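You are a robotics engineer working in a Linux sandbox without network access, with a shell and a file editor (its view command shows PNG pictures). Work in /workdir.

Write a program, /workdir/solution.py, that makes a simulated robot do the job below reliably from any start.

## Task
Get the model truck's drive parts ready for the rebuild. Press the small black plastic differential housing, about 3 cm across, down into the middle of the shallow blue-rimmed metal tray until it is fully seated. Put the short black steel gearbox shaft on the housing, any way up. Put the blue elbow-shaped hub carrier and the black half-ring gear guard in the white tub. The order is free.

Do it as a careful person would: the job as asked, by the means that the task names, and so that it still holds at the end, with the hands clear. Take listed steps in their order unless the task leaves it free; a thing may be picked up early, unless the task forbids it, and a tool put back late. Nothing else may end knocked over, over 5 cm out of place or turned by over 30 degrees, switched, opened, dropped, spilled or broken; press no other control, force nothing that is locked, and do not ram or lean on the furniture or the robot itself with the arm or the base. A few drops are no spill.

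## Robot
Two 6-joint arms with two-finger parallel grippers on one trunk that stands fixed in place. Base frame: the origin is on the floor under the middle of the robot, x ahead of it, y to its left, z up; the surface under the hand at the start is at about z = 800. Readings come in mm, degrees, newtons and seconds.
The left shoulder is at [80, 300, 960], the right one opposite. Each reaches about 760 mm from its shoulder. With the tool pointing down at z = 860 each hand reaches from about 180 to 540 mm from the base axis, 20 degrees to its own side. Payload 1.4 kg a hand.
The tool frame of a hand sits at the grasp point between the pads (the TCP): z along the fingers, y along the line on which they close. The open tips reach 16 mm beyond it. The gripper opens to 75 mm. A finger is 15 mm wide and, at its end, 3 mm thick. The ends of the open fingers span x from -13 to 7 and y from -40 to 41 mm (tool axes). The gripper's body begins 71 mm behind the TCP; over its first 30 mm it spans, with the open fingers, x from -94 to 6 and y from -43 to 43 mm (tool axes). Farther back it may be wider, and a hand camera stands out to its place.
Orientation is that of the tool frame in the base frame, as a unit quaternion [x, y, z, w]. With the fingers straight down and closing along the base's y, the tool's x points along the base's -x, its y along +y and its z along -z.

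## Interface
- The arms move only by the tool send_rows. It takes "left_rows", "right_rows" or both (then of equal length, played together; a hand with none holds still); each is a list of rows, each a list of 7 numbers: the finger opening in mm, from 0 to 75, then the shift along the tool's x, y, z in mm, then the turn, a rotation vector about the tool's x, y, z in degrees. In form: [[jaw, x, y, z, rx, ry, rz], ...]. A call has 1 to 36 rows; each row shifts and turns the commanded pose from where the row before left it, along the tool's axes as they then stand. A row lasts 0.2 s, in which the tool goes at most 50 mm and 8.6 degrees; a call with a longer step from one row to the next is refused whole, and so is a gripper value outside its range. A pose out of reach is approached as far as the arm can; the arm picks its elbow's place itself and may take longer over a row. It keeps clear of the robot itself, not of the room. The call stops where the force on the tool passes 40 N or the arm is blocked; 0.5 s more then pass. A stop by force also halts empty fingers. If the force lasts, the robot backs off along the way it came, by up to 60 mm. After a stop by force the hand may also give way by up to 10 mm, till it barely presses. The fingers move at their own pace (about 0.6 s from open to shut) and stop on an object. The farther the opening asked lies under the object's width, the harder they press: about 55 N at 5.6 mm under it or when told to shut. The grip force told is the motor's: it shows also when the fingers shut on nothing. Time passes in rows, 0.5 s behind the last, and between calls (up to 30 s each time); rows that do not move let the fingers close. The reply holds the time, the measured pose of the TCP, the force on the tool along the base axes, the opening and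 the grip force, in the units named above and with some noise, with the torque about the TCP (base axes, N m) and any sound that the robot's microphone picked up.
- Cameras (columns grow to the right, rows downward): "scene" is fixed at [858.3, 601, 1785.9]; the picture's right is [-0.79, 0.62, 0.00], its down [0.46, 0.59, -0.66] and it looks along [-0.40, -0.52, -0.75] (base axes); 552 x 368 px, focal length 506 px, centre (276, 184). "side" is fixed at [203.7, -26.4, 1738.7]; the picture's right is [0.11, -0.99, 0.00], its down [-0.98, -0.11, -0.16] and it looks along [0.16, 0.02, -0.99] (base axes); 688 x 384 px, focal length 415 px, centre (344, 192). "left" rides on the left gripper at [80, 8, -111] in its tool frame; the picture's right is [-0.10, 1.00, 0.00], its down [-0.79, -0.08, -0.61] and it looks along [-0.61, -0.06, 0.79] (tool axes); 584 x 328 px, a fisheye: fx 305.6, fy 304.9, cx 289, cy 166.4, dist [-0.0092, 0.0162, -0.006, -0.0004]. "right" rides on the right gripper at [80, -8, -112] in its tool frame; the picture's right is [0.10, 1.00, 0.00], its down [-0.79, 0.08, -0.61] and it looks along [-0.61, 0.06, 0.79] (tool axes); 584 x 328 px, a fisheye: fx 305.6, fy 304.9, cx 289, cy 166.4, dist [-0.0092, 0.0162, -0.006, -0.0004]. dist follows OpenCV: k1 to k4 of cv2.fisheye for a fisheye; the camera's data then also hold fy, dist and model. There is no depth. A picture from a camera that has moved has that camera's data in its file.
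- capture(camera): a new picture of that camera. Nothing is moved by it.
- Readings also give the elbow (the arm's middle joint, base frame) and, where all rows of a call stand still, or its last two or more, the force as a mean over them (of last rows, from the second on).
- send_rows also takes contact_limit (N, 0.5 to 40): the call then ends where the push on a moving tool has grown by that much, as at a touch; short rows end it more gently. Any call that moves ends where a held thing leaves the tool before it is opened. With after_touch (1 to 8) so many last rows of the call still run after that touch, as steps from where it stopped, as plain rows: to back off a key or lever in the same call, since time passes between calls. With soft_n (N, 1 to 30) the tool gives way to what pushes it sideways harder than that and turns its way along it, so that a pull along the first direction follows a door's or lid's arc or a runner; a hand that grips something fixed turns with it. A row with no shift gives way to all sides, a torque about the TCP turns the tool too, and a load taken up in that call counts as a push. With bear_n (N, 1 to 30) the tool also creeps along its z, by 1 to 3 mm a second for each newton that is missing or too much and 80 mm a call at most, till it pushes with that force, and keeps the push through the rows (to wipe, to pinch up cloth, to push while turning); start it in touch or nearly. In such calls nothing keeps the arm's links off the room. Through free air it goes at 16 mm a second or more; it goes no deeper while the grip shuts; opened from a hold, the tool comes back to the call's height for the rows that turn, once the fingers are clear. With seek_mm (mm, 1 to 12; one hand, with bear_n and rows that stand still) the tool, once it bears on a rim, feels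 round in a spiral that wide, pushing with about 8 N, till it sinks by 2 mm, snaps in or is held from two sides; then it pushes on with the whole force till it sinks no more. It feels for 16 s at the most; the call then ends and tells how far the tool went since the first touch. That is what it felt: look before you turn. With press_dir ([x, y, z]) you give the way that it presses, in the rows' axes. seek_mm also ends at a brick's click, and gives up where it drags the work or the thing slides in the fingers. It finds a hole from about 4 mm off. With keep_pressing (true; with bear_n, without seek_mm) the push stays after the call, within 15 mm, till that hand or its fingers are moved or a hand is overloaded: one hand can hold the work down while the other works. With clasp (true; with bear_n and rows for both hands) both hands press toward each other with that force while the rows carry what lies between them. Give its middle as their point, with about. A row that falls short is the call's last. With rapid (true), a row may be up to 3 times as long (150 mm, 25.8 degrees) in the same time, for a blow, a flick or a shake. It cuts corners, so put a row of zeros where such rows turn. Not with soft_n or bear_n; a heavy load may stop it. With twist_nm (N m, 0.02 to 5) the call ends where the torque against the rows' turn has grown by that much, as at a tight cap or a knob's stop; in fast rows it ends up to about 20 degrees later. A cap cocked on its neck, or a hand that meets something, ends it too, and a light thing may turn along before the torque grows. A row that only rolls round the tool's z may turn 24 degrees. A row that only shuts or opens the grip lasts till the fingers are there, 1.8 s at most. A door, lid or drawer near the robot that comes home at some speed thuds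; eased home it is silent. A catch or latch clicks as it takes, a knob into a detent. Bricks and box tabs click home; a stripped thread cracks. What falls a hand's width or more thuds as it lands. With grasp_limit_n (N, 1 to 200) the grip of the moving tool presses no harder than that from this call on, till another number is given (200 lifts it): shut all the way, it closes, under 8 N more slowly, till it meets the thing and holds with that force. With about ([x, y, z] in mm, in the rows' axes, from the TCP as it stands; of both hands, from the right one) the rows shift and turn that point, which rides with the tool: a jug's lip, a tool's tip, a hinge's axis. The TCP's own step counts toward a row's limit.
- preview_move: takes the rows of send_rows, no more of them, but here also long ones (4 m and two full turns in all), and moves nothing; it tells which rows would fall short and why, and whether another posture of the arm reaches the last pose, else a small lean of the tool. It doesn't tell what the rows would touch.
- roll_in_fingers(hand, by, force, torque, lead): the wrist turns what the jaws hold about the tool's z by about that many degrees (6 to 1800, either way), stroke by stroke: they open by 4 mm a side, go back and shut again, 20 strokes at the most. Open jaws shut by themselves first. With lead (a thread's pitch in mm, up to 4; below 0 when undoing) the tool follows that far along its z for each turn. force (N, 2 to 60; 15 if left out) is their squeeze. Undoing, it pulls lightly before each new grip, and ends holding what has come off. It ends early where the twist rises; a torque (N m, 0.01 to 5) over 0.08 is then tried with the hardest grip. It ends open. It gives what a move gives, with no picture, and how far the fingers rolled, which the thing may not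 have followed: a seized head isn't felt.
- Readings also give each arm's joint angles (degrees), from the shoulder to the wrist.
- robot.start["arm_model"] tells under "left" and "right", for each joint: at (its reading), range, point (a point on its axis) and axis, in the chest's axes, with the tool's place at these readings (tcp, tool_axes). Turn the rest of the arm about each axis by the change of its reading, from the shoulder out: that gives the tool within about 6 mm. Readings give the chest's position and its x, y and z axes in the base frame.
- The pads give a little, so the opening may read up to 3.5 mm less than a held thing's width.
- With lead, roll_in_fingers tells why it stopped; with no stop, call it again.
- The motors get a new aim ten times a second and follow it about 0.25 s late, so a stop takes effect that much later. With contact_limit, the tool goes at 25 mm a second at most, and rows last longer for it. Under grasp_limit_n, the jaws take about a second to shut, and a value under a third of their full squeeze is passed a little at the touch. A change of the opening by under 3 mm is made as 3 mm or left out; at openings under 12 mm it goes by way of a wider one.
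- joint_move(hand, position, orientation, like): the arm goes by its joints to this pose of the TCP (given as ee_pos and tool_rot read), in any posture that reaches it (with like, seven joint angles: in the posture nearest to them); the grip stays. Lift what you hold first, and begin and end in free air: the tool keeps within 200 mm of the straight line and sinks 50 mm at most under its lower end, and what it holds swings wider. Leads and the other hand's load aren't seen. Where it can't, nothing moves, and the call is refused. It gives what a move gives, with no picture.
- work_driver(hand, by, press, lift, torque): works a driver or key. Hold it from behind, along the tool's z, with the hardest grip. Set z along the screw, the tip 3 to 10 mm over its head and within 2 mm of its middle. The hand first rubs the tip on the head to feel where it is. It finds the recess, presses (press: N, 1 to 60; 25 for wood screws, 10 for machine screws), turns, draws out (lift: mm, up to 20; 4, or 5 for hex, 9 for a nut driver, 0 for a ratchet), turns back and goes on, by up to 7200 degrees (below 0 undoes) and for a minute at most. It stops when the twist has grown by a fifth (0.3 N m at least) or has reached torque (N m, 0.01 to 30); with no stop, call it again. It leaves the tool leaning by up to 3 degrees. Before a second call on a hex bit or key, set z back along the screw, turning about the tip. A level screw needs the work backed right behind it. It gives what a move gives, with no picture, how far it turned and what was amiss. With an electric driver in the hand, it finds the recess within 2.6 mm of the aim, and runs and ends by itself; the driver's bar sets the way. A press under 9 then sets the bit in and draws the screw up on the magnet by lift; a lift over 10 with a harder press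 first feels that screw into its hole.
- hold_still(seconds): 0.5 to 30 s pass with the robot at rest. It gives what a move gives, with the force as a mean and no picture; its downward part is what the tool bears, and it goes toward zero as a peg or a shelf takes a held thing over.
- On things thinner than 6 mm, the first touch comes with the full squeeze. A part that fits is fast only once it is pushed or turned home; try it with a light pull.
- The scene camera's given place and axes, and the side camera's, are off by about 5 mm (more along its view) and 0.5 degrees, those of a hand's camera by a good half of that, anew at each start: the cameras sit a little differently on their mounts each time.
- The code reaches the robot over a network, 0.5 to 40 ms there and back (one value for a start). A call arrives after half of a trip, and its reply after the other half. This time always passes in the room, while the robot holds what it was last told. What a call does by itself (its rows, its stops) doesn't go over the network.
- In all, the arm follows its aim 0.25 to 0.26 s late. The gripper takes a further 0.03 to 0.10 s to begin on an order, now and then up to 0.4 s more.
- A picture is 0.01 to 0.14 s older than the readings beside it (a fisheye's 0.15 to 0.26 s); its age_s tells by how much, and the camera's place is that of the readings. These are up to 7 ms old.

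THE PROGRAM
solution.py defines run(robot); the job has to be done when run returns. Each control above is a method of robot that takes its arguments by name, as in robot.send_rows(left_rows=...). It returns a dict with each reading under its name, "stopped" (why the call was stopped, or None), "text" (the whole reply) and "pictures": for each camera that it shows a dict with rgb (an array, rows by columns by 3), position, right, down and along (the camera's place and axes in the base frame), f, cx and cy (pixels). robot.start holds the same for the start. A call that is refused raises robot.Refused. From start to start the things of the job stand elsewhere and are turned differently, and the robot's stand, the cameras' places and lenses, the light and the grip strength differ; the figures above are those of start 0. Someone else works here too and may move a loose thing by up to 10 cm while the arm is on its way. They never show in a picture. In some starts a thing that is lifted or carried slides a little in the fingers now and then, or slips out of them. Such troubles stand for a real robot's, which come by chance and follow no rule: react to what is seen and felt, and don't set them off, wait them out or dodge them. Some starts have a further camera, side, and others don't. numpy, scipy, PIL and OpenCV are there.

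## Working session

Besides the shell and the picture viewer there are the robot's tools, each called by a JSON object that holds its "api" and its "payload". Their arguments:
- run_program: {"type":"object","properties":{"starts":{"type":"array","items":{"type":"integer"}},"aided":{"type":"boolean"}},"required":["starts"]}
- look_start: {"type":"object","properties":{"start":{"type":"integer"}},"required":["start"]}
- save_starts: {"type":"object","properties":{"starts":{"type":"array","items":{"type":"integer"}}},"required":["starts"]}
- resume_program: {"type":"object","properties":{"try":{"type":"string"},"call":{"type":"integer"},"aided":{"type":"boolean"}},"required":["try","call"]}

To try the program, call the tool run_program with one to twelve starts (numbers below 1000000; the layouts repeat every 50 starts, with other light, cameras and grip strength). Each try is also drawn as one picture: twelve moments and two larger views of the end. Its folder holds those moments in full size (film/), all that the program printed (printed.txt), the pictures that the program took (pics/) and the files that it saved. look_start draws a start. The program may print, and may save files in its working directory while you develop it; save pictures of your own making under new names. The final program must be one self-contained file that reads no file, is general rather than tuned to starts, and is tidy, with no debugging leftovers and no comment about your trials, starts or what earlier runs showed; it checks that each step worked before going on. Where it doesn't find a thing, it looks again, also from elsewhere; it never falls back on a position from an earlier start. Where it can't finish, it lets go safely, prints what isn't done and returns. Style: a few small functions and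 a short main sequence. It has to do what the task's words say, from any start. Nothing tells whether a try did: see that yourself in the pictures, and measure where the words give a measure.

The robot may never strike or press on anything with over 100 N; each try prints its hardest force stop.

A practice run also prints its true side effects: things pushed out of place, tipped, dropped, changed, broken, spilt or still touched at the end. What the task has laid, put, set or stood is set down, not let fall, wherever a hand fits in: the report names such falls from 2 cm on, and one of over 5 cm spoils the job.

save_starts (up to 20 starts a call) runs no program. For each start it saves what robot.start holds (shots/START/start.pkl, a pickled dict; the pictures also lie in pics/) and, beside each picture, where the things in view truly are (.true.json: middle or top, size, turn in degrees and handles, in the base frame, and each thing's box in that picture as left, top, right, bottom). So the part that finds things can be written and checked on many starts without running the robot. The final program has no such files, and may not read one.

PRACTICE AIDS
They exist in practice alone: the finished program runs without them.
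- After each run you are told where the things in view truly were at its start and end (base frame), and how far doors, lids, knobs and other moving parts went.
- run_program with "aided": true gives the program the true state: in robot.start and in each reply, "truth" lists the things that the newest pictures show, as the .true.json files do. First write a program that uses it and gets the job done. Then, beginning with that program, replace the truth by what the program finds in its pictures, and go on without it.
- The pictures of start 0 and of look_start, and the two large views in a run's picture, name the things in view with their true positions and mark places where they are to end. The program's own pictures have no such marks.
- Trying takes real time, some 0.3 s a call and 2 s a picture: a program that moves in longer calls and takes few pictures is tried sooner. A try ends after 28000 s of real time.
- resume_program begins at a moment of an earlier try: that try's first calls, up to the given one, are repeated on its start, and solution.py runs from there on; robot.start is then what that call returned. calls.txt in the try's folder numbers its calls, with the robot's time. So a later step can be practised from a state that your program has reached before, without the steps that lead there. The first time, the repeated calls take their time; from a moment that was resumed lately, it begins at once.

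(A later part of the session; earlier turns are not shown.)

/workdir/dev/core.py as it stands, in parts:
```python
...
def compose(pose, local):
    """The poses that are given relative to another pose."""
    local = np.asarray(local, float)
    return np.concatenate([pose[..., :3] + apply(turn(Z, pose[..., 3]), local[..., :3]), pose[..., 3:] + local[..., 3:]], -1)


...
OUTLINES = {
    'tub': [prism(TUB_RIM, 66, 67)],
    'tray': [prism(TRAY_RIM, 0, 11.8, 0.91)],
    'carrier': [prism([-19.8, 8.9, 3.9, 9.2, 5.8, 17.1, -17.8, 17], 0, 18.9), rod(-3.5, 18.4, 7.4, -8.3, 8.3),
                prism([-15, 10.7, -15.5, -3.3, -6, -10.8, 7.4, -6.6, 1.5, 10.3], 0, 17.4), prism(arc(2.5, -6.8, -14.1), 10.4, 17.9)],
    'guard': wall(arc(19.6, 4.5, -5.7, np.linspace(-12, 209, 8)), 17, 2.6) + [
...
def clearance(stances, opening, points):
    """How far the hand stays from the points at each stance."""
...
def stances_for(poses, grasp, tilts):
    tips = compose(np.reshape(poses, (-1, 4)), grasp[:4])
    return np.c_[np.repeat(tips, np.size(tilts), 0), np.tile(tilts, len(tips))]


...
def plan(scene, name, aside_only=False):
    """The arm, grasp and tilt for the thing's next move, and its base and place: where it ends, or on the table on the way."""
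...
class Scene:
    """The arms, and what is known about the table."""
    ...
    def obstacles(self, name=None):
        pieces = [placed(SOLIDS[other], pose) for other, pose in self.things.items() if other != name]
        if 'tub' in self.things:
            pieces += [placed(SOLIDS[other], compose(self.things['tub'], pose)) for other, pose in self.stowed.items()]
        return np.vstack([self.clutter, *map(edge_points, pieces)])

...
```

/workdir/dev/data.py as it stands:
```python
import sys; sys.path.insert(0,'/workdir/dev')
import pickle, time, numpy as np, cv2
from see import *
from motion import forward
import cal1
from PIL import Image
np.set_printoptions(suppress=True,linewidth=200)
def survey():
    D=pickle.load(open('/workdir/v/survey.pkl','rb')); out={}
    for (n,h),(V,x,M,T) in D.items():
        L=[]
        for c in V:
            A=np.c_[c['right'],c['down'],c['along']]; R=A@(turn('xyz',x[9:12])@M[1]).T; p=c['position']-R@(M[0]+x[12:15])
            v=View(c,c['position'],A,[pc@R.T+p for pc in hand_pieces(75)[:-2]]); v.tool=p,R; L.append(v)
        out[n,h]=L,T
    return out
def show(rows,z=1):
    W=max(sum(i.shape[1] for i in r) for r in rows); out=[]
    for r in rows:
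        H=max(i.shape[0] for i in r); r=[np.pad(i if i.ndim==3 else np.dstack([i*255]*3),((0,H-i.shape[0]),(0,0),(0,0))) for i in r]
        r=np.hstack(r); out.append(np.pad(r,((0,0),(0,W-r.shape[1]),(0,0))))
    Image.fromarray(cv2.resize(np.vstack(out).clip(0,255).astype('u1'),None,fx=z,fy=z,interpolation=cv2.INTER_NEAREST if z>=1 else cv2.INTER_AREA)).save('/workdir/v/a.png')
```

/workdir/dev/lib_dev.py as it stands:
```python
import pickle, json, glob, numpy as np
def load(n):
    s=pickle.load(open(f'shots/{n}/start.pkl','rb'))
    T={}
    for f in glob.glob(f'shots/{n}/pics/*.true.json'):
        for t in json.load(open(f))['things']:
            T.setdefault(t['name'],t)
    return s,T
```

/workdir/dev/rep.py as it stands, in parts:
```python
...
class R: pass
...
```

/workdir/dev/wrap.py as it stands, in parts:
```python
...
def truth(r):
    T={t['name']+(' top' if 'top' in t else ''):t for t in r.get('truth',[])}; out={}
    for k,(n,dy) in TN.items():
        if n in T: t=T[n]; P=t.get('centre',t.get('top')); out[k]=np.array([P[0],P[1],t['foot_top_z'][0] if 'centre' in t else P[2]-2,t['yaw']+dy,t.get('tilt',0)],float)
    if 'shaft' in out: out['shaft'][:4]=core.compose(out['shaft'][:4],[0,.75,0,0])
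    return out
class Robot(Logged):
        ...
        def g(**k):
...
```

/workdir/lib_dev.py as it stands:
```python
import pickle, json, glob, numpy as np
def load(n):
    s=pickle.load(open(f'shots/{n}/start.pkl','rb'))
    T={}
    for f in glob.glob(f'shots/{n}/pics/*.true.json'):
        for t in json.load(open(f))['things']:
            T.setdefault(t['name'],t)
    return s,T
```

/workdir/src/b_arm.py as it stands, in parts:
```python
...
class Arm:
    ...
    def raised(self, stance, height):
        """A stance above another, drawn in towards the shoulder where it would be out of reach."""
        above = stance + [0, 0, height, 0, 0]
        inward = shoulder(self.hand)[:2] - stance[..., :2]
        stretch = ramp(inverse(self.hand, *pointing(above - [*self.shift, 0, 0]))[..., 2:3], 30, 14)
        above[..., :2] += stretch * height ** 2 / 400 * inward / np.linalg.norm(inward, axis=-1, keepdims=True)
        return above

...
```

```bash
cd /workdir; cat dev/wrap.py dev/build.py dev/rep.py dev/t_plan.py dev/t_find.py dev/sets.py; cat solution.py; ls runs v
```

```text
"""dev wrapper: logs, truth comparison"""
import sys; sys.path.insert(0,'/workdir/dev')
import build, core, pickle, time, traceback, numpy as np
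from kin import Logged
np.set_printoptions(suppress=True,linewidth=220,precision=1)
TN={'tub':('screw tub',0),'tray':('blue parts tray top',0),'carrier':('blue hub carrier',0),'guard':('gear guard',0),'housing':('differential housing',-45),'shaft':('gearbox shaft',-62)}
def truth(r):
    T={t['name']+(' top' if 'top' in t else ''):t for t in r.get('truth',[])}; out={}
    for k,(n,dy) in TN.items():
        if n in T: t=T[n]; P=t.get('centre',t.get('top')); out[k]=np.array([P[0],P[1],t['foot_top_z'][0] if 'centre' in t else P[2]-2,t['yaw']+dy,t.get('tilt',0)],float)
    if 'shaft' in out: out['shaft'][:4]=core.compose(out['shaft'][:4],[0,.75,0,0])
    return out
class Robot(Logged):
    def __init__(s,r): super().__init__(r); s.T=truth(r.start); s.n=0; s.pics=0; s.last=r.start
    def __getattr__(s,n):
        f=Logged.__getattr__(s,n)
        def g(**k):
            r=f(**k); s.n+=1
            s.T.update(truth(r))
            if n=='capture': s.pics+=1
            else:
                s.last=r
                ex=[l for l in r['text'].split('\n') if not l.startswith(('t:','left','right','chest'))and l.strip()]
                if ex and (r['stopped'] or any(w in ' '.join(ex) for w in ('ound','lick','hud'))): print('  !',s.n,r['stopped'],' '.join(ex)[:200])
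            return r
        return g
def err(robot,name,p):
    if name not in robot.T or p is None: return ''
    t=robot.T[name]; e=p-t[:4]; e[3]=core.wrap(e[3]) if name!='tub' else 0
    return f'err {e} tilt {t[4]:.0f}'
def tracer(robot):
    def T(k,*a):
        tag=f'c{robot.n} p{robot.pics-1}'
        if k=='survey':
            sc=robot.scene=a[0]; print(tag,'survey',*[f'{n} {(p-robot.T[n][:4])[:2] if robot.T else p}' for n,p in sc.things.items()]); robot.note(kind='survey',things=dict(sc.things),clutter=sc.clutter)
        elif k=='calibrate': robot.note(kind='cal',errors=a[0])
        elif k=='search': print(tag,'search',a[0],'%.2f'%a[1],a[2],err(robot,a[0],a[2])) if robot.pics>24 or a[1]>.2 else None
        elif k=='plan': print(tag,'PLAN',a[0],round(a[1],1),a[2].hand,*a[3:])
        elif k=='refit':
            print(tag,' refit',a[0],'s %.2f'%a[3],err(robot,a[0],a[2])); robot.note(kind='refit',name=a[0],start=a[1],pose=a[2],truth=dict(robot.T),things=dict(robot.scene.things))
        elif k=='land': print(tag,' land',np.array(a))
        elif k=='gripped': print(tag,' gripped',a[0].opening,np.array(a[3:]),inhand(robot,a[0],a[1],core.relative(np.zeros(4),a[2])-[a[3],0,a[4],0]))
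        elif k=='pressed': print(tag,' pressed %.0f'%a[1],robot.last[a[0].hand+'_force'])
        elif k=='lifted': robot.note(kind='lifted',load=tuple(a[0].load)); print(tag,' lifted',a[0].opening,inhand(robot,a[0],a[0].load.name,a[0].load.pose))
        elif k=='placed': robot.note(kind='placed',load=tuple(a[0].load),stance=a[0].stance()); print(tag,' placed',a[0].opening,inhand(robot,a[0],a[1],a[0].load.pose))
        elif k=='released' and robot.T:
            b=core.BASES[a[1]]; robot.note(kind='released',name=a[1],truth=dict(robot.T))
            print(tag,' released',a[1],'rel',core.relative(robot.T[a[1]][:4],robot.T[b][:4]),'tilt',robot.T[a[1]][4])
        elif k=='shaft': robot.note(kind='shaft',things=dict(robot.scene.things))
        else: print(tag,' ',k,*a)
    return T
def inhand(robot,arm,name,pose):
    if name not in robot.T: return ''
    e=core.relative(robot.T[name][:4],arm.stance()[:4])-pose; e[3]=core.wrap(e[3]); return f'{e} tilt {robot.T[name][4]:.0f}'
def run(robot,main=None):
    sys.stdout=open('trace.txt','w',buffering=1); robot=Robot(robot); core.TRACE=tracer(robot); t0=time.time()
    try: (main or core.run)(robot)
    except Exception: traceback.print_exc(file=sys.stdout)
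    finally: robot.save(); print('calls',robot.n,'pics',robot.pics,'t',robot.last['t'],'real %.0f'%(time.time()-t0))
import glob
open('/workdir/dev/core.py','w').write(''.join(open(f).read() for f in sorted(glob.glob('/workdir/src/*.py'))))
"""replay a wrap log offline: views (with calibration as in the run), truth at each picture"""
import sys; sys.path.insert(0,'/workdir/dev')
import build, core, pickle, time
from core import *
from wrap import truth
from data import show
np.set_printoptions(suppress=True,linewidth=220,precision=1)
core.TRACE=lambda *a:None
class R: pass
def replay(run,survey=True):
    L=pickle.load(open(f'/workdir/runs/{run}/log.pkl','rb')); r=R(); r.start=L[0][2]; arms={h:Arm(r,h) for h in SIDE}; V=[]; T=truth(r.start); notes=[]
    cal=[k['errors'] for n,k,_ in L if n=='note' and k['kind']=='cal']
    if cal:
        for a,e in zip(arms.values(),cal[-1]): a.correct(e)
    for n,k,rep in L:
        if n=='send_rows':
            for h,a in arms.items():
                if h+'_rows' in k: a.read(rep)
        if n=='capture' and k['camera'] in SIDE:
            h=k['camera']; T={**T,**truth(rep)}; v=View(arms[h],rep['pictures'][h]); v.T=T; v.stance=arms[h].stance(); v.tool=arms[h].pose(); v.opening=arms[h].opening; V.append(v)
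        if n=='note': notes.append((len(V)-1,k))
    return arms,V,notes
def gam(im,g=.65): return (255*(im/255)**g)
def outline(v,pieces,im,z=1,col=(255,0,0),off=(0,0)):
    for pc in pieces:
        cv2.polylines(im,[cv2.convexHull((((v.pixels(pc)-off)+.5)*z-.5).round().astype(np.int32))],True,col,1)
def crop(v,centre,r=40,size=240,draw=(),key=None):
    c=v.pixels(np.array(centre,float)); h=int(r*305/np.linalg.norm(centre-v.at)); x0,y0=(c-h).astype(int)
    src=gam(v.picture['rgb']).astype('u1') if key is None else (np.dstack([key]*3)*255).astype('u1')
    z=size/(2*h); im=cv2.warpAffine(src,np.array([[z,0,(-x0+.5)*z-.5],[0,z,(-y0+.5)*z-.5]]),(size,size),flags=cv2.INTER_CUBIC)
    for pcs,col in draw: outline(v,pcs,im,z,col,(x0,y0))
    return im
import sys; sys.path.insert(0,'/workdir/dev')
from t_find import *
from lib_dev import load
import json,glob
def tr(k,*a):
    if k=='plan': P.append(a)
core.TRACE=tr; P=[]
class Sc:
    level=800
    def obstacles(s,name):
        th={**s.things,**{n:compose(s.things['tub'],p) for n,p in s.stowed.items()}}
        return np.vstack([edge_points(placed(SOLIDS[n],p)) for n,p in th.items() if n!=name])
order=sys.argv[2].split(',') if len(sys.argv)>2 else ('guard','carrier','housing','shaft')
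for n in eval(sys.argv[1]):
    st,_=load(n); r=R(); r.start=st
    T=truth({'truth':[t for f in glob.glob(f'shots/{n}/pics/*.true.json') for t in json.load(open(f))['things']]})
    if len(T)<6: print(n,'missing',set(OUTLINES)-set(T)); continue
    sc=Sc(); sc.arms=[Arm(r,h) for h in SIDE]; sc.things=T; sc.stowed={}; s=f'{n:2d} '; t0=time.time()
    for name in order:
        s+='|'+name[:2]
        for i in range(3):
            try: arm,g,t,base,pl=plan(sc,name)
            except Setback: s+=' FAIL'; break
            s+=' %s%d c%.0f'%(arm.hand[0],t,P[-1][1])
            if base is None: T[name]=pl; continue
            if base=='tub':
                gap=clearance(stances_for(compose(T['tub'],pl),g,t),g[4]+7,sc.obstacles(name))[0]
                sc.stowed[name]=pl*[1,1,0,1]+[0,0,7,0]; del T[name]; s+=' z%d g%.0f w%d'%(pl[2]-7,gap,g[4])
            else: T[name]=compose(T[base],pl)
            break
    print(s,'%.0fs'%(time.time()-t0),flush=True)
import sys; sys.path.insert(0,'/workdir/dev')
import build, core, pickle, time
from core import *
np.set_printoptions(suppress=True,linewidth=220)
TN={'tub':('screw tub',0),'tray':('blue parts tray top',0),'carrier':('blue hub carrier',0),'guard':('gear guard',0),'housing':('differential housing',-45),'shaft':('gearbox shaft',-62)}
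def truth(r):
    T={t['name']+(' top' if 'top' in t else ''):t for t in r['truth']}; out={}
    for k,(n,dy) in TN.items():
        if n in T: t=T[n]; P=t.get('centre',t.get('top')); out[k]=np.array([P[0],P[1],t['foot_top_z'][0] if 'centre' in t else P[2]-2,t['yaw']+dy])
    return out
class R: pass
def replay(run):
    L=pickle.load(open(run+'/log.pkl','rb')); r=R(); r.start=L[0][2]; arms={h:Arm(r,h) for h in SIDE}; V=[]
    for n,k,rep in L:
        if n=='send_rows':
            for a in arms.values(): a.read(rep)
        if n=='capture' and k['camera'] in SIDE: h=k['camera']; V.append(View(arms[h],rep['pictures'][h]))
    return arms,V,truth(r.start)
def tr(k,*a):
    if k=='search': S.append([(round(s,2),p) for s,p in a[1]])
core.TRACE=tr
def report(V,T):
    things={}; s=''
    for name in OUTLINES:
        S.clear(); p=search(V,name,things)
        other=[sc for sc,q in S[0] if np.hypot(*(q-T[name])[:2])>12]; flip=[sc for sc,q in S[0] if np.hypot(*(q-T[name])[:2])<=12 and abs(wrap(q[3]-T[name][3]))>30]
        if p is None: s+=f'{name[:4]} NONE {S[0][0][0]:.2f} {(S[0][0][1]-T[name]).round()}|'; continue
        things[name]=p; e=p-T[name]
        s+='%s %.2f/%s/%s %4.1f %4.1f %4.1f %3d|'%(name[:4],S[0][0][0],'%.2f'%min(flip) if flip and name!='tub' else '-','%.2f'%min(other) if other else '-',*e[:3],round(wrap(e[3])) if name!='tub' else 0)
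    return s
S=[]
if __name__=='__main__':
  out={}
  for n in range(8):
    arms,V,T=replay(f'runs/018_start{n}')
    t0=time.time(); pts=calibrate(list(arms.values()),V); t1=time.time()
    print(n,report(V,T),round(t1-t0,1),round(time.time()-t1,1))
    for v in V: v.maps=None
    out[n]=arms,V,T,pts
    for a in arms.values(): a.robot=None
  pickle.dump(out,open('v/joint.pkl','wb'))
"""survey data sets with cached feature pairs"""
from rep import *
import os
def load(run):
    L=pickle.load(open(f'/workdir/runs/{run}/log.pkl','rb')); r=R(); r.start=L[0][2]; arms={h:Arm(r,h) for h in SIDE}; V=[]
    for n,k,rep in L:
        if n=='send_rows':
            for h,a in arms.items():
                if h+'_rows' in k: a.read(rep)
        if n=='capture' and k['camera'] in SIDE and len(V)<24: V.append(View(arms[k['camera']],rep['pictures'][k['camera']]))
    for a in arms.values(): a.robot=None
    f=f'/workdir/v/pairs_{run}.npy'
    if not os.path.exists(f): np.save(f,feature_pairs(V))
    return list(arms.values()),V,truth(r.start),np.load(f)
RUNS=[f'018_start{n}' for n in range(8)]+[f'022_start{n}' for n in (0,1,3,4)]
def cal(arms,V,pairs,log=None):
    things={}
    for k in range(2):
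        pts=calibrate(arms,V,pairs,things); things={}
        for n in OUTLINES:
            p=search(V,n,things)
            if p is not None: things[n]=p
        if log is not None: log.append(dict(things))
    return things,pts
import sys; sys.path.insert(0,'/workdir/dev'); from wrap import run
runs:
003_start0
004_start3
005_start9
006_start9
007_start9
008_start9
009_start9
010_start9
011_start9
012_start9
013_start9
014_start9
015_start9
016_start9
017_start9
018_start0
018_start1
018_start2
018_start3
018_start4
018_start5
018_start6
018_start7
019_start3
020_start2
021_start2
022_start0
022_start1
022_start3
022_start4
023_start0
024_start0
025_start0

v:
a.png
b.png
ba0.pkl
ba1.pkl
ba2.pkl
back.pkl
c.png
exact.pkl
free.png
housing_views.pkl
joint.pkl
marks.pkl
match.pkl
model_carrier.pkl
model_guard.pkl
model_housing.pkl
model_shaft.pkl
model_tray.pkl
p1.txt
p2.txt
pairs_018_start0.npy
pairs_018_start1.npy
pairs_018_start2.npy
pairs_018_start3.npy
pairs_018_start4.npy
pairs_018_start5.npy
pairs_018_start6.npy
pairs_018_start7.npy
pairs_022_start0.npy
pairs_022_start1.npy
pairs_022_start3.npy
pairs_022_start4.npy
q
scenes0.png
scenes1.png
sfm.pkl
sfm2.pkl
sfm3.pkl
sides.png
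src_022
survey.pkl
truecal.pkl
w_carrier.pkl
w_guard.pkl
w_housing.pkl
w_shaft.pkl
w_tray.pkl
w_tub.pkl
```

```bash
cd /workdir; cat > dev/t_plan.py <<'E'
import sys; sys.path.insert(0,'/workdir/dev')
from rep import *
from lib_dev import load
import json,glob
def tr(k,*a):
    if k=='plan': P.append(a)
core.TRACE=tr; P=[]
order=sys.argv[2].split(',') if len(sys.argv)>2 else ('guard','carrier','housing','shaft')
for n in eval(sys.argv[1]):
    st,_=load(n); r=R(); r.start=st
    T={k:v[:4] for k,v in truth({'truth':[t for f in glob.glob(f'shots/{n}/pics/*.true.json') for t in json.load(open(f))['things']]}).items()}
    if len(T)<6: print(n,'missing',set(OUTLINES)-set(T)); continue
    sc=Scene(r); sc.things=T; s=f'{n:2d} '; t0=time.time()
    for name in order:
        s+='|'+name[:2]
        for i in range(3):
            try: arm,g,t,base,pl=plan(sc,name)
            except Setback: s+=' FAIL'; break
            s+=' %s%d c%.0f'%(arm.hand[0],t,P[-1][1])
            if base is None: T[name]=pl; continue
            if base=='tub':
                gap=clearance(stances_for(compose(T['tub'],pl),g,t),g[4]+7,sc.obstacles(name))[0]
                sc.stowed[name]=pl*[1,1,0,1]+[0,0,4,0]; del T[name]; s+=' z%d g%.0f w%d'%(pl[2]-4,gap,g[4])
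            else: T[name]=compose(T[base],pl)
            break
    print(s,'%.0fs'%(time.time()-t0),flush=True)
E
(python dev/t_plan.py 'range(20)' > v/p1.txt 2>&1 &) ; sleep 2; python dev/t_plan.py 'range(20,40)' > v/p2.txt 2>&1; sleep 10; cat v/p1.txt v/p2.txt
```

```text
 0 |gu l20 c6 r27 c2 z2 g19 w4|ca r34 c6 z14 g10 w31|ho l20 c5|sh r20 c15 l20 c11 9s
 1 |gu l27 c6 r20 c2 z2 g15 w4|ca r40 c5 z8 g9 w24|ho l34 c5|sh l34 c13 9s
 2 |gu l34 c3 z2 g15 w4|ca r10 c5 z14 g11 w31|ho l20 c3|sh r0 c17 l10 c10 12s
 3 |gu r40 c6 z8 g12 w4|ca r27 c7 z20 g10 w31|ho l20 c2|sh r10 c14 l20 c11 5s
 4 |gu r40 c5 z2 g10 w4|ca r27 c3 z2 g8 w31|ho l34 c4|sh l40 c13 9s
 5 |gu l27 c6 r20 c2 z2 g14 w4|ca r34 c5 z8 g8 w31|ho l20 c2|sh r10 c13 l10 c9 10s
 6 |gu l20 c6 r27 c2 z2 g20 w4|ca r27 c6 z20 g12 w24|ho l34 c3|sh r10 c16 l27 c13 10s
 7 |gu l40 c7 r20 c1 z2 g19 w4|ca r27 c5 z14 g15 w24|ho r27 c2|sh r27 c11 14s
 8 |gu r34 c3 z2 g15 w4|ca r10 c5 z14 g11 w24|ho l34 c3|sh r20 c17 l34 c13 11s
 9 |gu r27 c2 z2 g14 w4|ca r20 c5 z15 g9 w24|ho l40 c4|sh l40 c13 10s
10 |gu l20 c6 r27 c2 z2 g20 w4|ca r27 c6 z20 g11 w31|ho l20 c2|sh r10 c13 l20 c10 8s
11 |gu r34 c3 z2 g15 w4|ca r10 c3 z8 g10 w24|ho l34 c4|sh r10 c16 l40 c13 11s
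12 |gu l27 c6 r20 c1 z2 g20 w4|ca r27 c5 z14 g12 w31|ho l27 c3|sh l27 c14 14s
13 |gu l27 c6 r20 c1 z2 g20 w4|ca r34 c5 z8 g8 w31|ho r45 c9|sh l34 c20 r40 c14 10s
14 |gu r45 c6 z8 g9 w4|ca r27 c3 z2 g8 w31|ho r20 c3|sh r27 c11 10s
15 |gu l34 c3 z2 g14 w4|ca r10 c5 z14 g13 w24|ho l20 c2|sh r0 c14 l20 c10 11s
16 |gu l34 c3 z2 g14 w4|ca r27 c5 z14 g15 w24|ho l20 c2|sh l20 c10 9s
17 |gu l20 c5 r20 c1 z2 g18 w4|ca r27 c5 z14 g11 w31|ho l27 c3|sh l27 c14 13s
18 |gu l40 c8 r27 c2 z2 g19 w4|ca r27 c6 z14 g8 w24|ho r34 c4|sh r10 c17 r40 c13 8s
19 |gu l27 c6 r27 c1 z2 g19 w4|ca r20 c5 z8 g6 w31|ho l40 c5|sh r10 c18 l45 c14 11s
20 |gu r40 c5 z2 g10 w4|ca r10 c4 z8 g8 w24|ho r20 c2|sh r20 c10 12s
21 |gu l34 c4 z2 g14 w4|ca r10 c5 z14 g11 w24|ho l20 c2|sh r0 c14 r27 c10 12s
22 |gu l34 c4 z2 g15 w4|ca r10 c5 z8 g6 w24|ho l27 c3|sh l27 c14 10s
23 |gu l10 c4 r10 c0 z2 g22 w4|ca r20 c4 z14 g12 w24|ho r27 c6|sh l27 c12 18s
24 |gu l10 c5 r20 c1 z2 g16 w4|ca r27 c5 z14 g13 w31|ho l34 c3|sh l34 c11 11s
25 |gu l27 c7 r20 c2 z2 g14 w4|ca r27 c4 z8 g9 w31|ho l34 c4|sh l34 c13 11s
26 |gu r34 c3 z2 g14 w4|ca r20 c5 z14 g9 w24|ho l34 c3|sh l34 c13 9s
27 |gu l34 c8 r27 c3 z2 g12 w4|ca r27 c7 z20 g8 w24|ho r40 c8|sh r10 c19 r40 c14 7s
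28 |gu l45 c14 r27 c2 z2 g18 w4|ca r20 c6 z20 g11 w31|ho l34 c4|sh r0 c17 r34 c13 9s
29 |gu l34 c4 z2 g14 w4|ca r10 c5 z14 g11 w31|ho l27 c2|sh r10 c14 l20 c11 12s
30 |gu l45 c15 r45 c8 z8 g7 w4|ca r45 c12 z27 g10 w31|ho l45 c8|sh l45 c18 3s
31 |gu l40 c8 r20 c2 z2 g13 w4|ca r34 c5 z8 g8 w31|ho l27 c3|sh r40 c13 10s
32 |gu l34 c3 z2 g14 w4|ca r27 c3 z2 g7 w31|ho l20 c3|sh l20 c11 10s
33 |gu l34 c10 r40 c5 z2 g10 w4|ca r40 c9 z20 g8 w24|ho l34 c7|sh r20 c18 l45 c14 5s
34 |gu l27 c5 r20 c1 z2 g20 w4|ca r10 c5 z8 g7 w31|ho l27 c3|sh r27 c10 14s
35 |gu l40 c8 r27 c2 z2 g16 w4|ca r34 c6 z14 g11 w31|ho r40 c8|sh r45 c14 7s
36 |gu r34 c3 z2 g14 w4|ca r10 c4 z8 g8 w24|ho l27 c2|sh l20 c10 12s
37 |gu l40 c6 z2 g8 w4|ca r27 c4 z8 g9 w31|ho l40 c8|sh r10 c18 l40 c14 6s
38 |gu r34 c3 z2 g15 w4|ca r20 c4 z2 g7 w31|ho l34 c4|sh l40 c13 11s
39 |gu l20 c5 r20 c1 z2 g17 w4|ca r27 c5 z14 g13 w24|ho l27 c4|sh r20 c15 l34 c11 12s
```

{"api": "run_program", "payload": {"starts": [0,1,3,4], "aided": true}}

```text
start 0: the program ran to its end; ended at 0 s after 0 calls; force stops 0; side effects: none; picture: runs/026_start0/film.png
truly, at the start (base frame, mm): differential housing middle [308.0, 60.0, 806.0], turned -121.0 degrees; blue parts tray top [520.0, 27.0, 802.0], turned -20.0 degrees; gearbox shaft middle [403.0, 73.0, 805.0], turned 139.0 degrees; blue hub carrier middle [429.0, -18.0, 808.0], turned -157.0 degrees; screw tub middle [581.0, -79.0, 834.0], turned 176.0 degrees; gear guard middle [534.0, 135.0, 810.0], turned 102.0 degrees; 8 mm socket screw middle [565.0, 324.0, 804.0], turned -90.0 degrees; swollen battery pack middle [575.0, -300.0, 815.0], turned -85.0 degrees; wire offcut middle [580.0, 265.0, 804.0], turned -90.0 degrees; wire offcut middle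 [620.0, 246.0, 804.0], turned -90.0 degrees; outer pack socket middle [626.0, 308.0, 806.0], turned -16.0 degrees; black battery lead middle [643.0, 386.0, 852.0]; red battery lead middle [649.0, 384.0, 853.0]; wire offcut middle [562.0, 511.0, 804.0], turned -90.0 degrees; slanted shim middle [675.0, 360.0, 804.0], turned -108.0 degrees; wide wedge shim middle [681.0, 343.0, 804.0], turned -90.0 degrees
truly, at the end (base frame, mm): differential housing middle [308.0, 60.0, 806.0], turned -121.0 degrees; blue parts tray top [520.0, 27.0, 802.0], turned -20.0 degrees; gearbox shaft middle [403.0, 73.0, 805.0], turned 139.0 degrees; blue hub carrier middle [429.0, -18.0, 808.0], turned -157.0 degrees; screw tub middle [581.0, -79.0, 834.0], turned 176.0 degrees; gear guard middle [534.0, 135.0, 810.0], turned 102.0 degrees; 8 mm socket screw middle [565.0, 324.0, 804.0], turned -90.0 degrees; swollen battery pack middle [575.0, -300.0, 815.0], turned -85.0 degrees; wire offcut middle [580.0, 265.0, 804.0], turned -90.0 degrees; wire offcut middle [620.0, 246.0, 804.0], turned -90.0 degrees; outer pack socket middle [626.0, 308.0, 806.0], turned -16.0 degrees; black battery lead middle [643.0, 386.0, 852.0]; red battery lead middle [649.0, 384.0, 853.0]; wire offcut middle [562.0, 511.0, 804.0], turned -90.0 degrees; slanted shim middle [675.0, 360.0, 804.0], turned -108.0 degrees; wide wedge shim middle [681.0, 343.0, 804.0], turned -90.0 degrees

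start 1: the program ran to its end; ended at 0 s after 0 calls; force stops 0; side effects: none; picture: runs/026_start1/film.png
truly, at the start (base frame, mm): differential housing middle [507.0, 160.0, 806.0], turned -72.0 degrees; blue parts tray top [587.0, -18.0, 802.0], turned -153.0 degrees; gearbox shaft middle [394.0, 32.0, 805.0], turned 19.0 degrees; blue hub carrier middle [412.0, -72.0, 808.0], turned -132.0 degrees; screw tub middle [580.0, -150.0, 834.0], turned -90.0 degrees; gear guard middle [619.0, 130.0, 810.0], turned -134.0 degrees; swollen battery pack middle [625.0, -300.0, 815.0], turned -85.0 degrees; front right wheel hub middle [617.0, 409.0, 854.0], turned to 0.0 degrees (shut 0.0, open 360.0); wire offcut middle [630.0, 265.0, 804.0], turned -90.0 degrees; wire offcut middle [670.0, 246.0, 804.0], turned -90.0 degrees; outer pack socket middle [676.0, 308.0, 806.0], turned -16.0 degrees; black battery lead middle [693.0, 386.0, 852.0]; red battery lead middle [699.0, 384.0, 853.0]; slanted shim middle [725.0, 360.0, 804.0], turned -108.0 degrees; wide wedge shim middle [731.0, 343.0, 804.0], turned -90.0 degrees; black power lead middle [694.0, 484.0, 873.0]
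truly, at the end (base frame, mm): differential housing middle [507.0, 160.0, 806.0], turned -72.0 degrees; blue parts tray top [587.0, -18.0, 802.0], turned -153.0 degrees; gearbox shaft middle [394.0, 32.0, 805.0], turned 19.0 degrees; blue hub carrier middle [412.0, -72.0, 808.0], turned -132.0 degrees; screw tub middle [580.0, -150.0, 834.0], turned -90.0 degrees; gear guard middle [619.0, 130.0, 810.0], turned -134.0 degrees; swollen battery pack middle [625.0, -300.0, 815.0], turned -85.0 degrees; front right wheel hub middle [617.0, 409.0, 854.0], turned to 0.0 degrees (shut 0.0, open 360.0); wire offcut middle [630.0, 265.0, 804.0], turned -90.0 degrees; wire offcut middle [670.0, 246.0, 804.0], turned -90.0 degrees; outer pack socket middle [676.0, 308.0, 806.0], turned -16.0 degrees; black battery lead middle [693.0, 386.0, 852.0]; red battery lead middle [699.0, 384.0, 853.0]; slanted shim middle [725.0, 360.0, 804.0], turned -108.0 degrees; wide wedge shim middle [731.0, 343.0, 804.0], turned -90.0 degrees; black power lead middle [694.0, 484.0, 873.0]
truly, parts that move: front right wheel hub turns from 0 (shut) to 360 (open) degrees: 0 at the start, 0 to 0 on the way, 0 at the end

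start 3: the program ran to its end; ended at 0 s after 0 calls; force stops 0; side effects: none; picture: runs/026_start3/film.png
truly, at the start (base frame, mm): differential housing middle [378.0, 99.0, 806.0], turned -85.0 degrees; blue parts tray top [586.0, 137.0, 802.0], turned 67.0 degrees; gearbox shaft middle [340.0, -143.0, 805.0], turned -96.0 degrees; blue hub carrier middle [290.0, 78.0, 808.0], turned -68.0 degrees; screw tub middle [594.0, -110.0, 834.0], turned -180.0 degrees; gear guard middle [608.0, 40.0, 810.0], turned 155.0 degrees; swollen battery pack middle [575.0, -300.0, 815.0], turned -85.0 degrees; wire offcut middle [580.0, 265.0, 804.0], turned -90.0 degrees; front right wheel hub middle [567.0, 409.0, 854.0], turned to 0.0 degrees (shut 0.0, open 360.0); outer pack socket middle [626.0, 308.0, 806.0], turned -16.0 degrees; wire offcut middle [620.0, 246.0, 804.0], turned -90.0 degrees; black battery lead middle [643.0, 386.0, 852.0]; blue parts tray middle [583.0, 136.0, 806.0], turned 87.0 degrees; red battery lead middle [649.0, 384.0, 853.0]; wire offcut middle [562.0, 511.0, 804.0], turned -90.0 degrees; slanted shim middle [675.0, 360.0, 804.0], turned -108.0 degrees
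truly, at the end (base frame, mm): differential housing middle [378.0, 99.0, 806.0], turned -85.0 degrees; blue parts tray top [586.0, 137.0, 802.0], turned 67.0 degrees; gearbox shaft middle [340.0, -143.0, 805.0], turned -96.0 degrees; blue hub carrier middle [290.0, 78.0, 808.0], turned -68.0 degrees; screw tub middle [594.0, -110.0, 834.0], turned -180.0 degrees; gear guard middle [608.0, 40.0, 810.0], turned 155.0 degrees; swollen battery pack middle [575.0, -300.0, 815.0], turned -85.0 degrees; wire offcut middle [580.0, 265.0, 804.0], turned -90.0 degrees; front right wheel hub middle [567.0, 409.0, 854.0], turned to 0.0 degrees (shut 0.0, open 360.0); outer pack socket middle [626.0, 308.0, 806.0], turned -16.0 degrees; wire offcut middle [620.0, 246.0, 804.0], turned -90.0 degrees; black battery lead middle [643.0, 386.0, 852.0]; blue parts tray middle [583.0, 136.0, 806.0], turned 87.0 degrees; red battery lead middle [649.0, 384.0, 853.0]; wire offcut middle [562.0, 511.0, 804.0], turned -90.0 degrees; slanted shim middle [675.0, 360.0, 804.0], turned -108.0 degrees
truly, parts that move: front right wheel hub turns from 0 (shut) to 360 (open) degrees: 0 at the start, 0 to 0 on the way, 0 at the end

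start 4: the program ran to its end; ended at 0 s after 0 calls; force stops 0; side effects: none; picture: runs/026_start4/film.png
truly, at the start (base frame, mm): differential housing middle [410.0, -48.0, 806.0], turned -29.0 degrees; blue parts tray top [614.0, 39.0, 802.0], turned -108.0 degrees; gearbox shaft middle [470.0, -63.0, 805.0], turned -160.0 degrees; blue hub carrier middle [352.0, -23.0, 808.0], turned 61.0 degrees; screw tub middle [530.0, -150.0, 834.0], turned -90.0 degrees; gear guard middle [515.0, 123.0, 810.0], turned 93.0 degrees; swollen battery pack middle [575.0, -300.0, 815.0], turned -85.0 degrees; front right wheel hub middle [567.0, 409.0, 854.0], turned to 0.0 degrees (shut 0.0, open 360.0); wire offcut middle [580.0, 265.0, 804.0], turned -90.0 degrees; outer pack socket middle [626.0, 308.0, 806.0], turned -16.0 degrees; wire offcut middle [620.0, 246.0, 804.0], turned -90.0 degrees; black battery lead middle [643.0, 386.0, 852.0]; red battery lead middle [649.0, 384.0, 853.0]; wire offcut middle [562.0, 511.0, 804.0], turned -90.0 degrees; slanted shim middle [675.0, 360.0, 804.0], turned -108.0 degrees; wide wedge shim middle [681.0, 343.0, 804.0], turned -90.0 degrees
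truly, at the end (base frame, mm): differential housing middle [410.0, -48.0, 806.0], turned -29.0 degrees; blue parts tray top [614.0, 39.0, 802.0], turned -108.0 degrees; gearbox shaft middle [470.0, -63.0, 805.0], turned -160.0 degrees; blue hub carrier middle [352.0, -23.0, 808.0], turned 61.0 degrees; screw tub middle [530.0, -150.0, 834.0], turned -90.0 degrees; gear guard middle [515.0, 123.0, 810.0], turned 93.0 degrees; swollen battery pack middle [575.0, -300.0, 815.0], turned -85.0 degrees; front right wheel hub middle [567.0, 409.0, 854.0], turned to 0.0 degrees (shut 0.0, open 360.0); wire offcut middle [580.0, 265.0, 804.0], turned -90.0 degrees; outer pack socket middle [626.0, 308.0, 806.0], turned -16.0 degrees; wire offcut middle [620.0, 246.0, 804.0], turned -90.0 degrees; black battery lead middle [643.0, 386.0, 852.0]; red battery lead middle [649.0, 384.0, 853.0]; wire offcut middle [562.0, 511.0, 804.0], turned -90.0 degrees; slanted shim middle [675.0, 360.0, 804.0], turned -108.0 degrees; wide wedge shim middle [681.0, 343.0, 804.0], turned -90.0 degrees
truly, parts that move: front right wheel hub turns from 0 (shut) to 360 (open) degrees: 0 at the start, 0 to 0 on the way, 0 at the end
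```

```bash
cd /workdir; cat runs/026_start0/trace.txt; cat dev/kin.py | sed -n '/class Logged/,$p'
```

```text
Traceback (most recent call last):
  File "/workdir/dev/wrap.py", line 57, in run
    try: (main or core.run)(robot)
         ~~~~~~~~~~~~~~~~~~^^^^^^^
  File "/workdir/dev/core.py", line 1028, in run
    survey(scene)
    ~~~~~~^^^^^^^
  File "/workdir/dev/core.py", line 848, in survey
    views = [look_from(scene, arm, mirrored(arm, stance)) for arm in scene.arms for stance in SURVEY]
             ~~~~~~~~~^^^^^^^^^^^^^^^^^^^^^^^^^^^^^^^^^^^
  File "/workdir/dev/core.py", line 823, in look_from
    travel(scene, arm, stance)
    ~~~~~~^^^^^^^^^^^^^^^^^^^^
  File "/workdir/dev/core.py", line 818, in travel
    park(scene, scene.arms[arm is scene.arms[0]])
    ~~~~^^^^^^^^^^^^^^^^^^^^^^^^^^^^^^^^^^^^^^^^^
  File "/workdir/dev/core.py", line 814, in park
    glide(scene, arm, mirrored(arm, PARKED))
    ~~~~~^^^^^^^^^^^^^^^^^^^^^^^^^^^^^^^^^^^
  File "/workdir/dev/core.py", line 803, in glide
    corners = [arm.raised(end, max(height - end[2], 0)) for end in (start, stance)]
               ~~~~~~~~~~^^^^^^^^^^^^^^^^^^^^^^^^^^^^^^
  File "/workdir/dev/core.py", line 251, in raised
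    above[..., :2] += stretch * height ** 2 / 400 * inward / np.linalg.norm(inward, axis=-1, keepdims=True)
numpy._core._exceptions._UFuncOutputCastingError: Cannot cast ufunc 'add' output from dtype('float64') to dtype('int64') with casting rule 'same_kind'
calls 0 pics 0 t 0.0 real 0
class Logged:
    def __init__(s, robot):
        s.r = robot; s.start = robot.start; s.Refused = robot.Refused; s.log = [('start', {}, robot.start)]
    def __getattr__(s, n):
        f = getattr(s.r, n)
        def g(**k):
            r = f(**k); s.log.append((n, k, r)); return r
        return g
    def note(s, **k): s.log.append(('note', k, None))
    def save(s): pickle.dump(s.log, open('log.pkl', 'wb'))
class Arm:
    def __init__(s, robot, h):
        s.robot, s.h = robot, h
        s.r = robot.start
        s.p, s.R = pose(robot.start, h)
        s.jaw = 75
    @property
    def mp(s): return pose(s.r, s.h)[0]
    @property
    def mR(s): return pose(s.r, s.h)[1]
    def yaw(s, p, R):
        az = np.degrees(np.arctan2(p[1]-300*SIDE[s.h], p[0]-60))
        y = np.degrees(np.arctan2(-R[0,1], R[1,1]))
        return az + (y-az+180) % 360 - 180
    def sync(s): s.p, s.R = pose(s.r, s.h)
    def go(s, p, R=None, jaw=None, step=30, still=0, say=True, **kw):
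        if jaw is not None: s.jaw = jaw
        if R is None: R = s.R
        p = np.array(p, float)
        y0, y1 = s.yaw(s.p, s.R), s.yaw(p, R)
        A0, A1 = rot('z', -y0) @ s.R, rot('z', -y1) @ R
        rv = Rot.from_matrix(A0.T @ A1).as_rotvec()
        n = int(max(1, np.ceil(np.linalg.norm(p - s.p) / step), np.ceil(np.hypot(np.degrees(np.linalg.norm(rv)), y1-y0) / 7.5)))
        rows = []
        Rc = s.R
        for i in range(1, n+1):
            Rn = rot('z', y0+(y1-y0)*i/n) @ A0 @ Rot.from_rotvec(rv*i/n).as_matrix()
            rows.append([s.jaw, *(Rc.T @ (p - s.p) / n), *Rot.from_matrix(Rc.T @ Rn).as_rotvec(degrees=True)])
            Rc = Rn
        rows += [[s.jaw,0,0,0,0,0,0]]*still
        rows = [[float(x) for x in r] for r in rows]
        r = s.r = s.robot.send_rows(**{s.h + '_rows': rows}, **kw)
        s.p, s.R = p, R
        mp, mR = pose(r, s.h)
        if r['stopped']: s.sync()
        if say: print(s.h, 'cmd', p.round(1), 'err', (mp - p).round(1), 'dq', (np.array(r[s.h+'_joint angles'])-ik(s.h,p,R)[0]).round(1), r['stopped'], r[s.h+'_force'], r[s.h+'_opening'], [ (k,v) for k,v in r.items() if 'sound' in k or 'hear' in k])
        return r
    def reach(s, p, R=None, n=2, **k):
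        p = np.array(p, float)
        s.go(p, R, **k)
        for i in range(n-1):
            s.go(s.p + p - s.mp, **k)
```

```bash
cd /workdir; sed -i 's/above = stance + \[0, 0, height, 0, 0\]/above = stance + [0.0, 0, height, 0, 0]/' src/b_arm.py; python dev/build.py
```

```text
(no output)
```

{"api": "run_program", "payload": {"starts": [0,1], "aided": true}}

```text
start 0: the program ran to its end; ended at 471 s after 228 calls; force stops 1, the hardest at 40 N; side effects: none; picture: runs/027_start0/film.png
truly, at the start (base frame, mm): differential housing middle [308.0, 60.0, 806.0], turned -121.0 degrees; blue parts tray top [520.0, 27.0, 802.0], turned -20.0 degrees; gearbox shaft middle [403.0, 73.0, 805.0], turned 139.0 degrees; blue hub carrier middle [429.0, -18.0, 808.0], turned -157.0 degrees; screw tub middle [581.0, -79.0, 834.0], turned 176.0 degrees; gear guard middle [534.0, 135.0, 810.0], turned 102.0 degrees; 8 mm socket screw middle [565.0, 324.0, 804.0], turned -90.0 degrees; swollen battery pack middle [575.0, -300.0, 815.0], turned -85.0 degrees; wire offcut middle [580.0, 265.0, 804.0], turned -90.0 degrees; wire offcut middle [620.0, 246.0, 804.0], turned -90.0 degrees; outer pack socket middle [626.0, 308.0, 806.0], turned -16.0 degrees; black battery lead middle [643.0, 386.0, 852.0]; red battery lead middle [649.0, 384.0, 853.0]; wire offcut middle [562.0, 511.0, 804.0], turned -90.0 degrees; slanted shim middle [675.0, 360.0, 804.0], turned -108.0 degrees; wide wedge shim middle [681.0, 343.0, 804.0], turned -90.0 degrees
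truly, at the end (base frame, mm): differential housing middle [522.0, 29.0, 808.0], turned 137.0 degrees; blue parts tray top [520.0, 27.0, 802.0], turned -20.0 degrees; gearbox shaft middle [521.0, 34.0, 819.0], turned -22.0 degrees; blue hub carrier middle [561.0, -62.0, 812.0], turned -96.0 degrees; screw tub middle [556.0, -84.0, 834.0], turned 177.0 degrees; gear guard middle [572.0, -97.0, 813.0], turned 7.0 degrees; 8 mm socket screw middle [565.0, 324.0, 804.0], turned -90.0 degrees; swollen battery pack middle [575.0, -300.0, 815.0], turned -85.0 degrees; wire offcut middle [580.0, 265.0, 804.0], turned -90.0 degrees; black battery lead middle [643.0, 386.0, 852.0]; red battery lead middle [649.0, 384.0, 853.0]; black power lead middle [644.0, 484.0, 873.0]; outer pack socket middle [626.0, 308.0, 806.0], turned -16.0 degrees; red power lead middle [649.0, 477.0, 877.0]; front outer door latch middle [642.0, 497.0, 869.0], turned to 0.0 degrees (shut 0.0, open 90.0); wire offcut middle [620.0, 246.0, 804.0], turned -90.0 degrees
truly, parts that move: front right wheel hub turns from 0 (shut) to 360 (open) degrees: 0 at the start, 0 to 0 on the way, 0 at the end; steering wheel turns from -35 (shut) to 35 (open) degrees: -0 at the start, -0 to -0 on the way, -0 at the end; transmitter power switch slides from 0 (shut) to 8 (open) mm: 0 at the start, 0 to 0 on the way, 0 at the end; front outer door latch turns from 0 (shut) to 90 (open) degrees: 0 at the start, 0 to 0 on the way, 0 at the end; outer battery door turns from 0 (shut) to 90 (open) degrees: 90 at the start, 90 to 90 on the way, 90 at the end; throttle trigger slides from 0 (shut) to 12 (open) mm: -0 at the start, -0 to -0 on the way, -0 at the end

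start 1: the program ran to its end; ended at 395 s after 193 calls; force stops 0; side effects: none; picture: runs/027_start1/film.png
truly, at the start (base frame, mm): differential housing middle [507.0, 160.0, 806.0], turned -72.0 degrees; blue parts tray top [587.0, -18.0, 802.0], turned -153.0 degrees; gearbox shaft middle [394.0, 32.0, 805.0], turned 19.0 degrees; blue hub carrier middle [412.0, -72.0, 808.0], turned -132.0 degrees; screw tub middle [580.0, -150.0, 834.0], turned -90.0 degrees; gear guard middle [619.0, 130.0, 810.0], turned -134.0 degrees; swollen battery pack middle [625.0, -300.0, 815.0], turned -85.0 degrees; front right wheel hub middle [617.0, 409.0, 854.0], turned to 0.0 degrees (shut 0.0, open 360.0); wire offcut middle [630.0, 265.0, 804.0], turned -90.0 degrees; wire offcut middle [670.0, 246.0, 804.0], turned -90.0 degrees; outer pack socket middle [676.0, 308.0, 806.0], turned -16.0 degrees; black battery lead middle [693.0, 386.0, 852.0]; red battery lead middle [699.0, 384.0, 853.0]; slanted shim middle [725.0, 360.0, 804.0], turned -108.0 degrees; wide wedge shim middle [731.0, 343.0, 804.0], turned -90.0 degrees; black power lead middle [694.0, 484.0, 873.0]
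truly, at the end (base frame, mm): differential housing middle [591.0, -20.0, 808.0], turned -176.0 degrees; blue parts tray top [588.0, -19.0, 802.0], turned -153.0 degrees; gearbox shaft middle [586.0, -18.0, 820.0], turned 21.0 degrees; blue hub carrier middle [588.0, -139.0, 816.0], turned -149.0 degrees; screw tub middle [580.0, -150.0, 834.0], turned -90.0 degrees; gear guard middle [560.0, -145.0, 813.0], turned 123.0 degrees; front right wheel hub middle [617.0, 409.0, 854.0], turned to 0.0 degrees (shut 0.0, open 360.0); swollen battery pack middle [625.0, -300.0, 815.0], turned -85.0 degrees; wire offcut middle [630.0, 265.0, 804.0], turned -90.0 degrees; black battery lead middle [693.0, 386.0, 852.0]; outer pack socket middle [676.0, 308.0, 806.0], turned -16.0 degrees; red battery lead middle [699.0, 384.0, 853.0]; black power lead middle [694.0, 484.0, 873.0]; red power lead middle [699.0, 477.0, 877.0]; front outer door latch middle [692.0, 497.0, 869.0], turned to 0.0 degrees (shut 0.0, open 90.0); wire offcut middle [670.0, 246.0, 804.0], turned -90.0 degrees
truly, parts that move: front right wheel hub turns from 0 (shut) to 360 (open) degrees: 0 at the start, 0 to 0 on the way, 0 at the end; steering wheel turns from -35 (shut) to 35 (open) degrees: -0 at the start, -0 to -0 on the way, -0 at the end; front outer door latch turns from 0 (shut) to 90 (open) degrees: 0 at the start, 0 to 0 on the way, 0 at the end; outer battery door turns from 0 (shut) to 90 (open) degrees: 90 at the start, 90 to 90 on the way, 90 at the end; transmitter power switch slides from 0 (shut) to 8 (open) mm: 0 at the start, 0 to 0 on the way, 0 at the end; throttle trigger slides from 0 (shut) to 12 (open) mm: -0 at the start, -0 to -0 on the way, -0 at the end
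```

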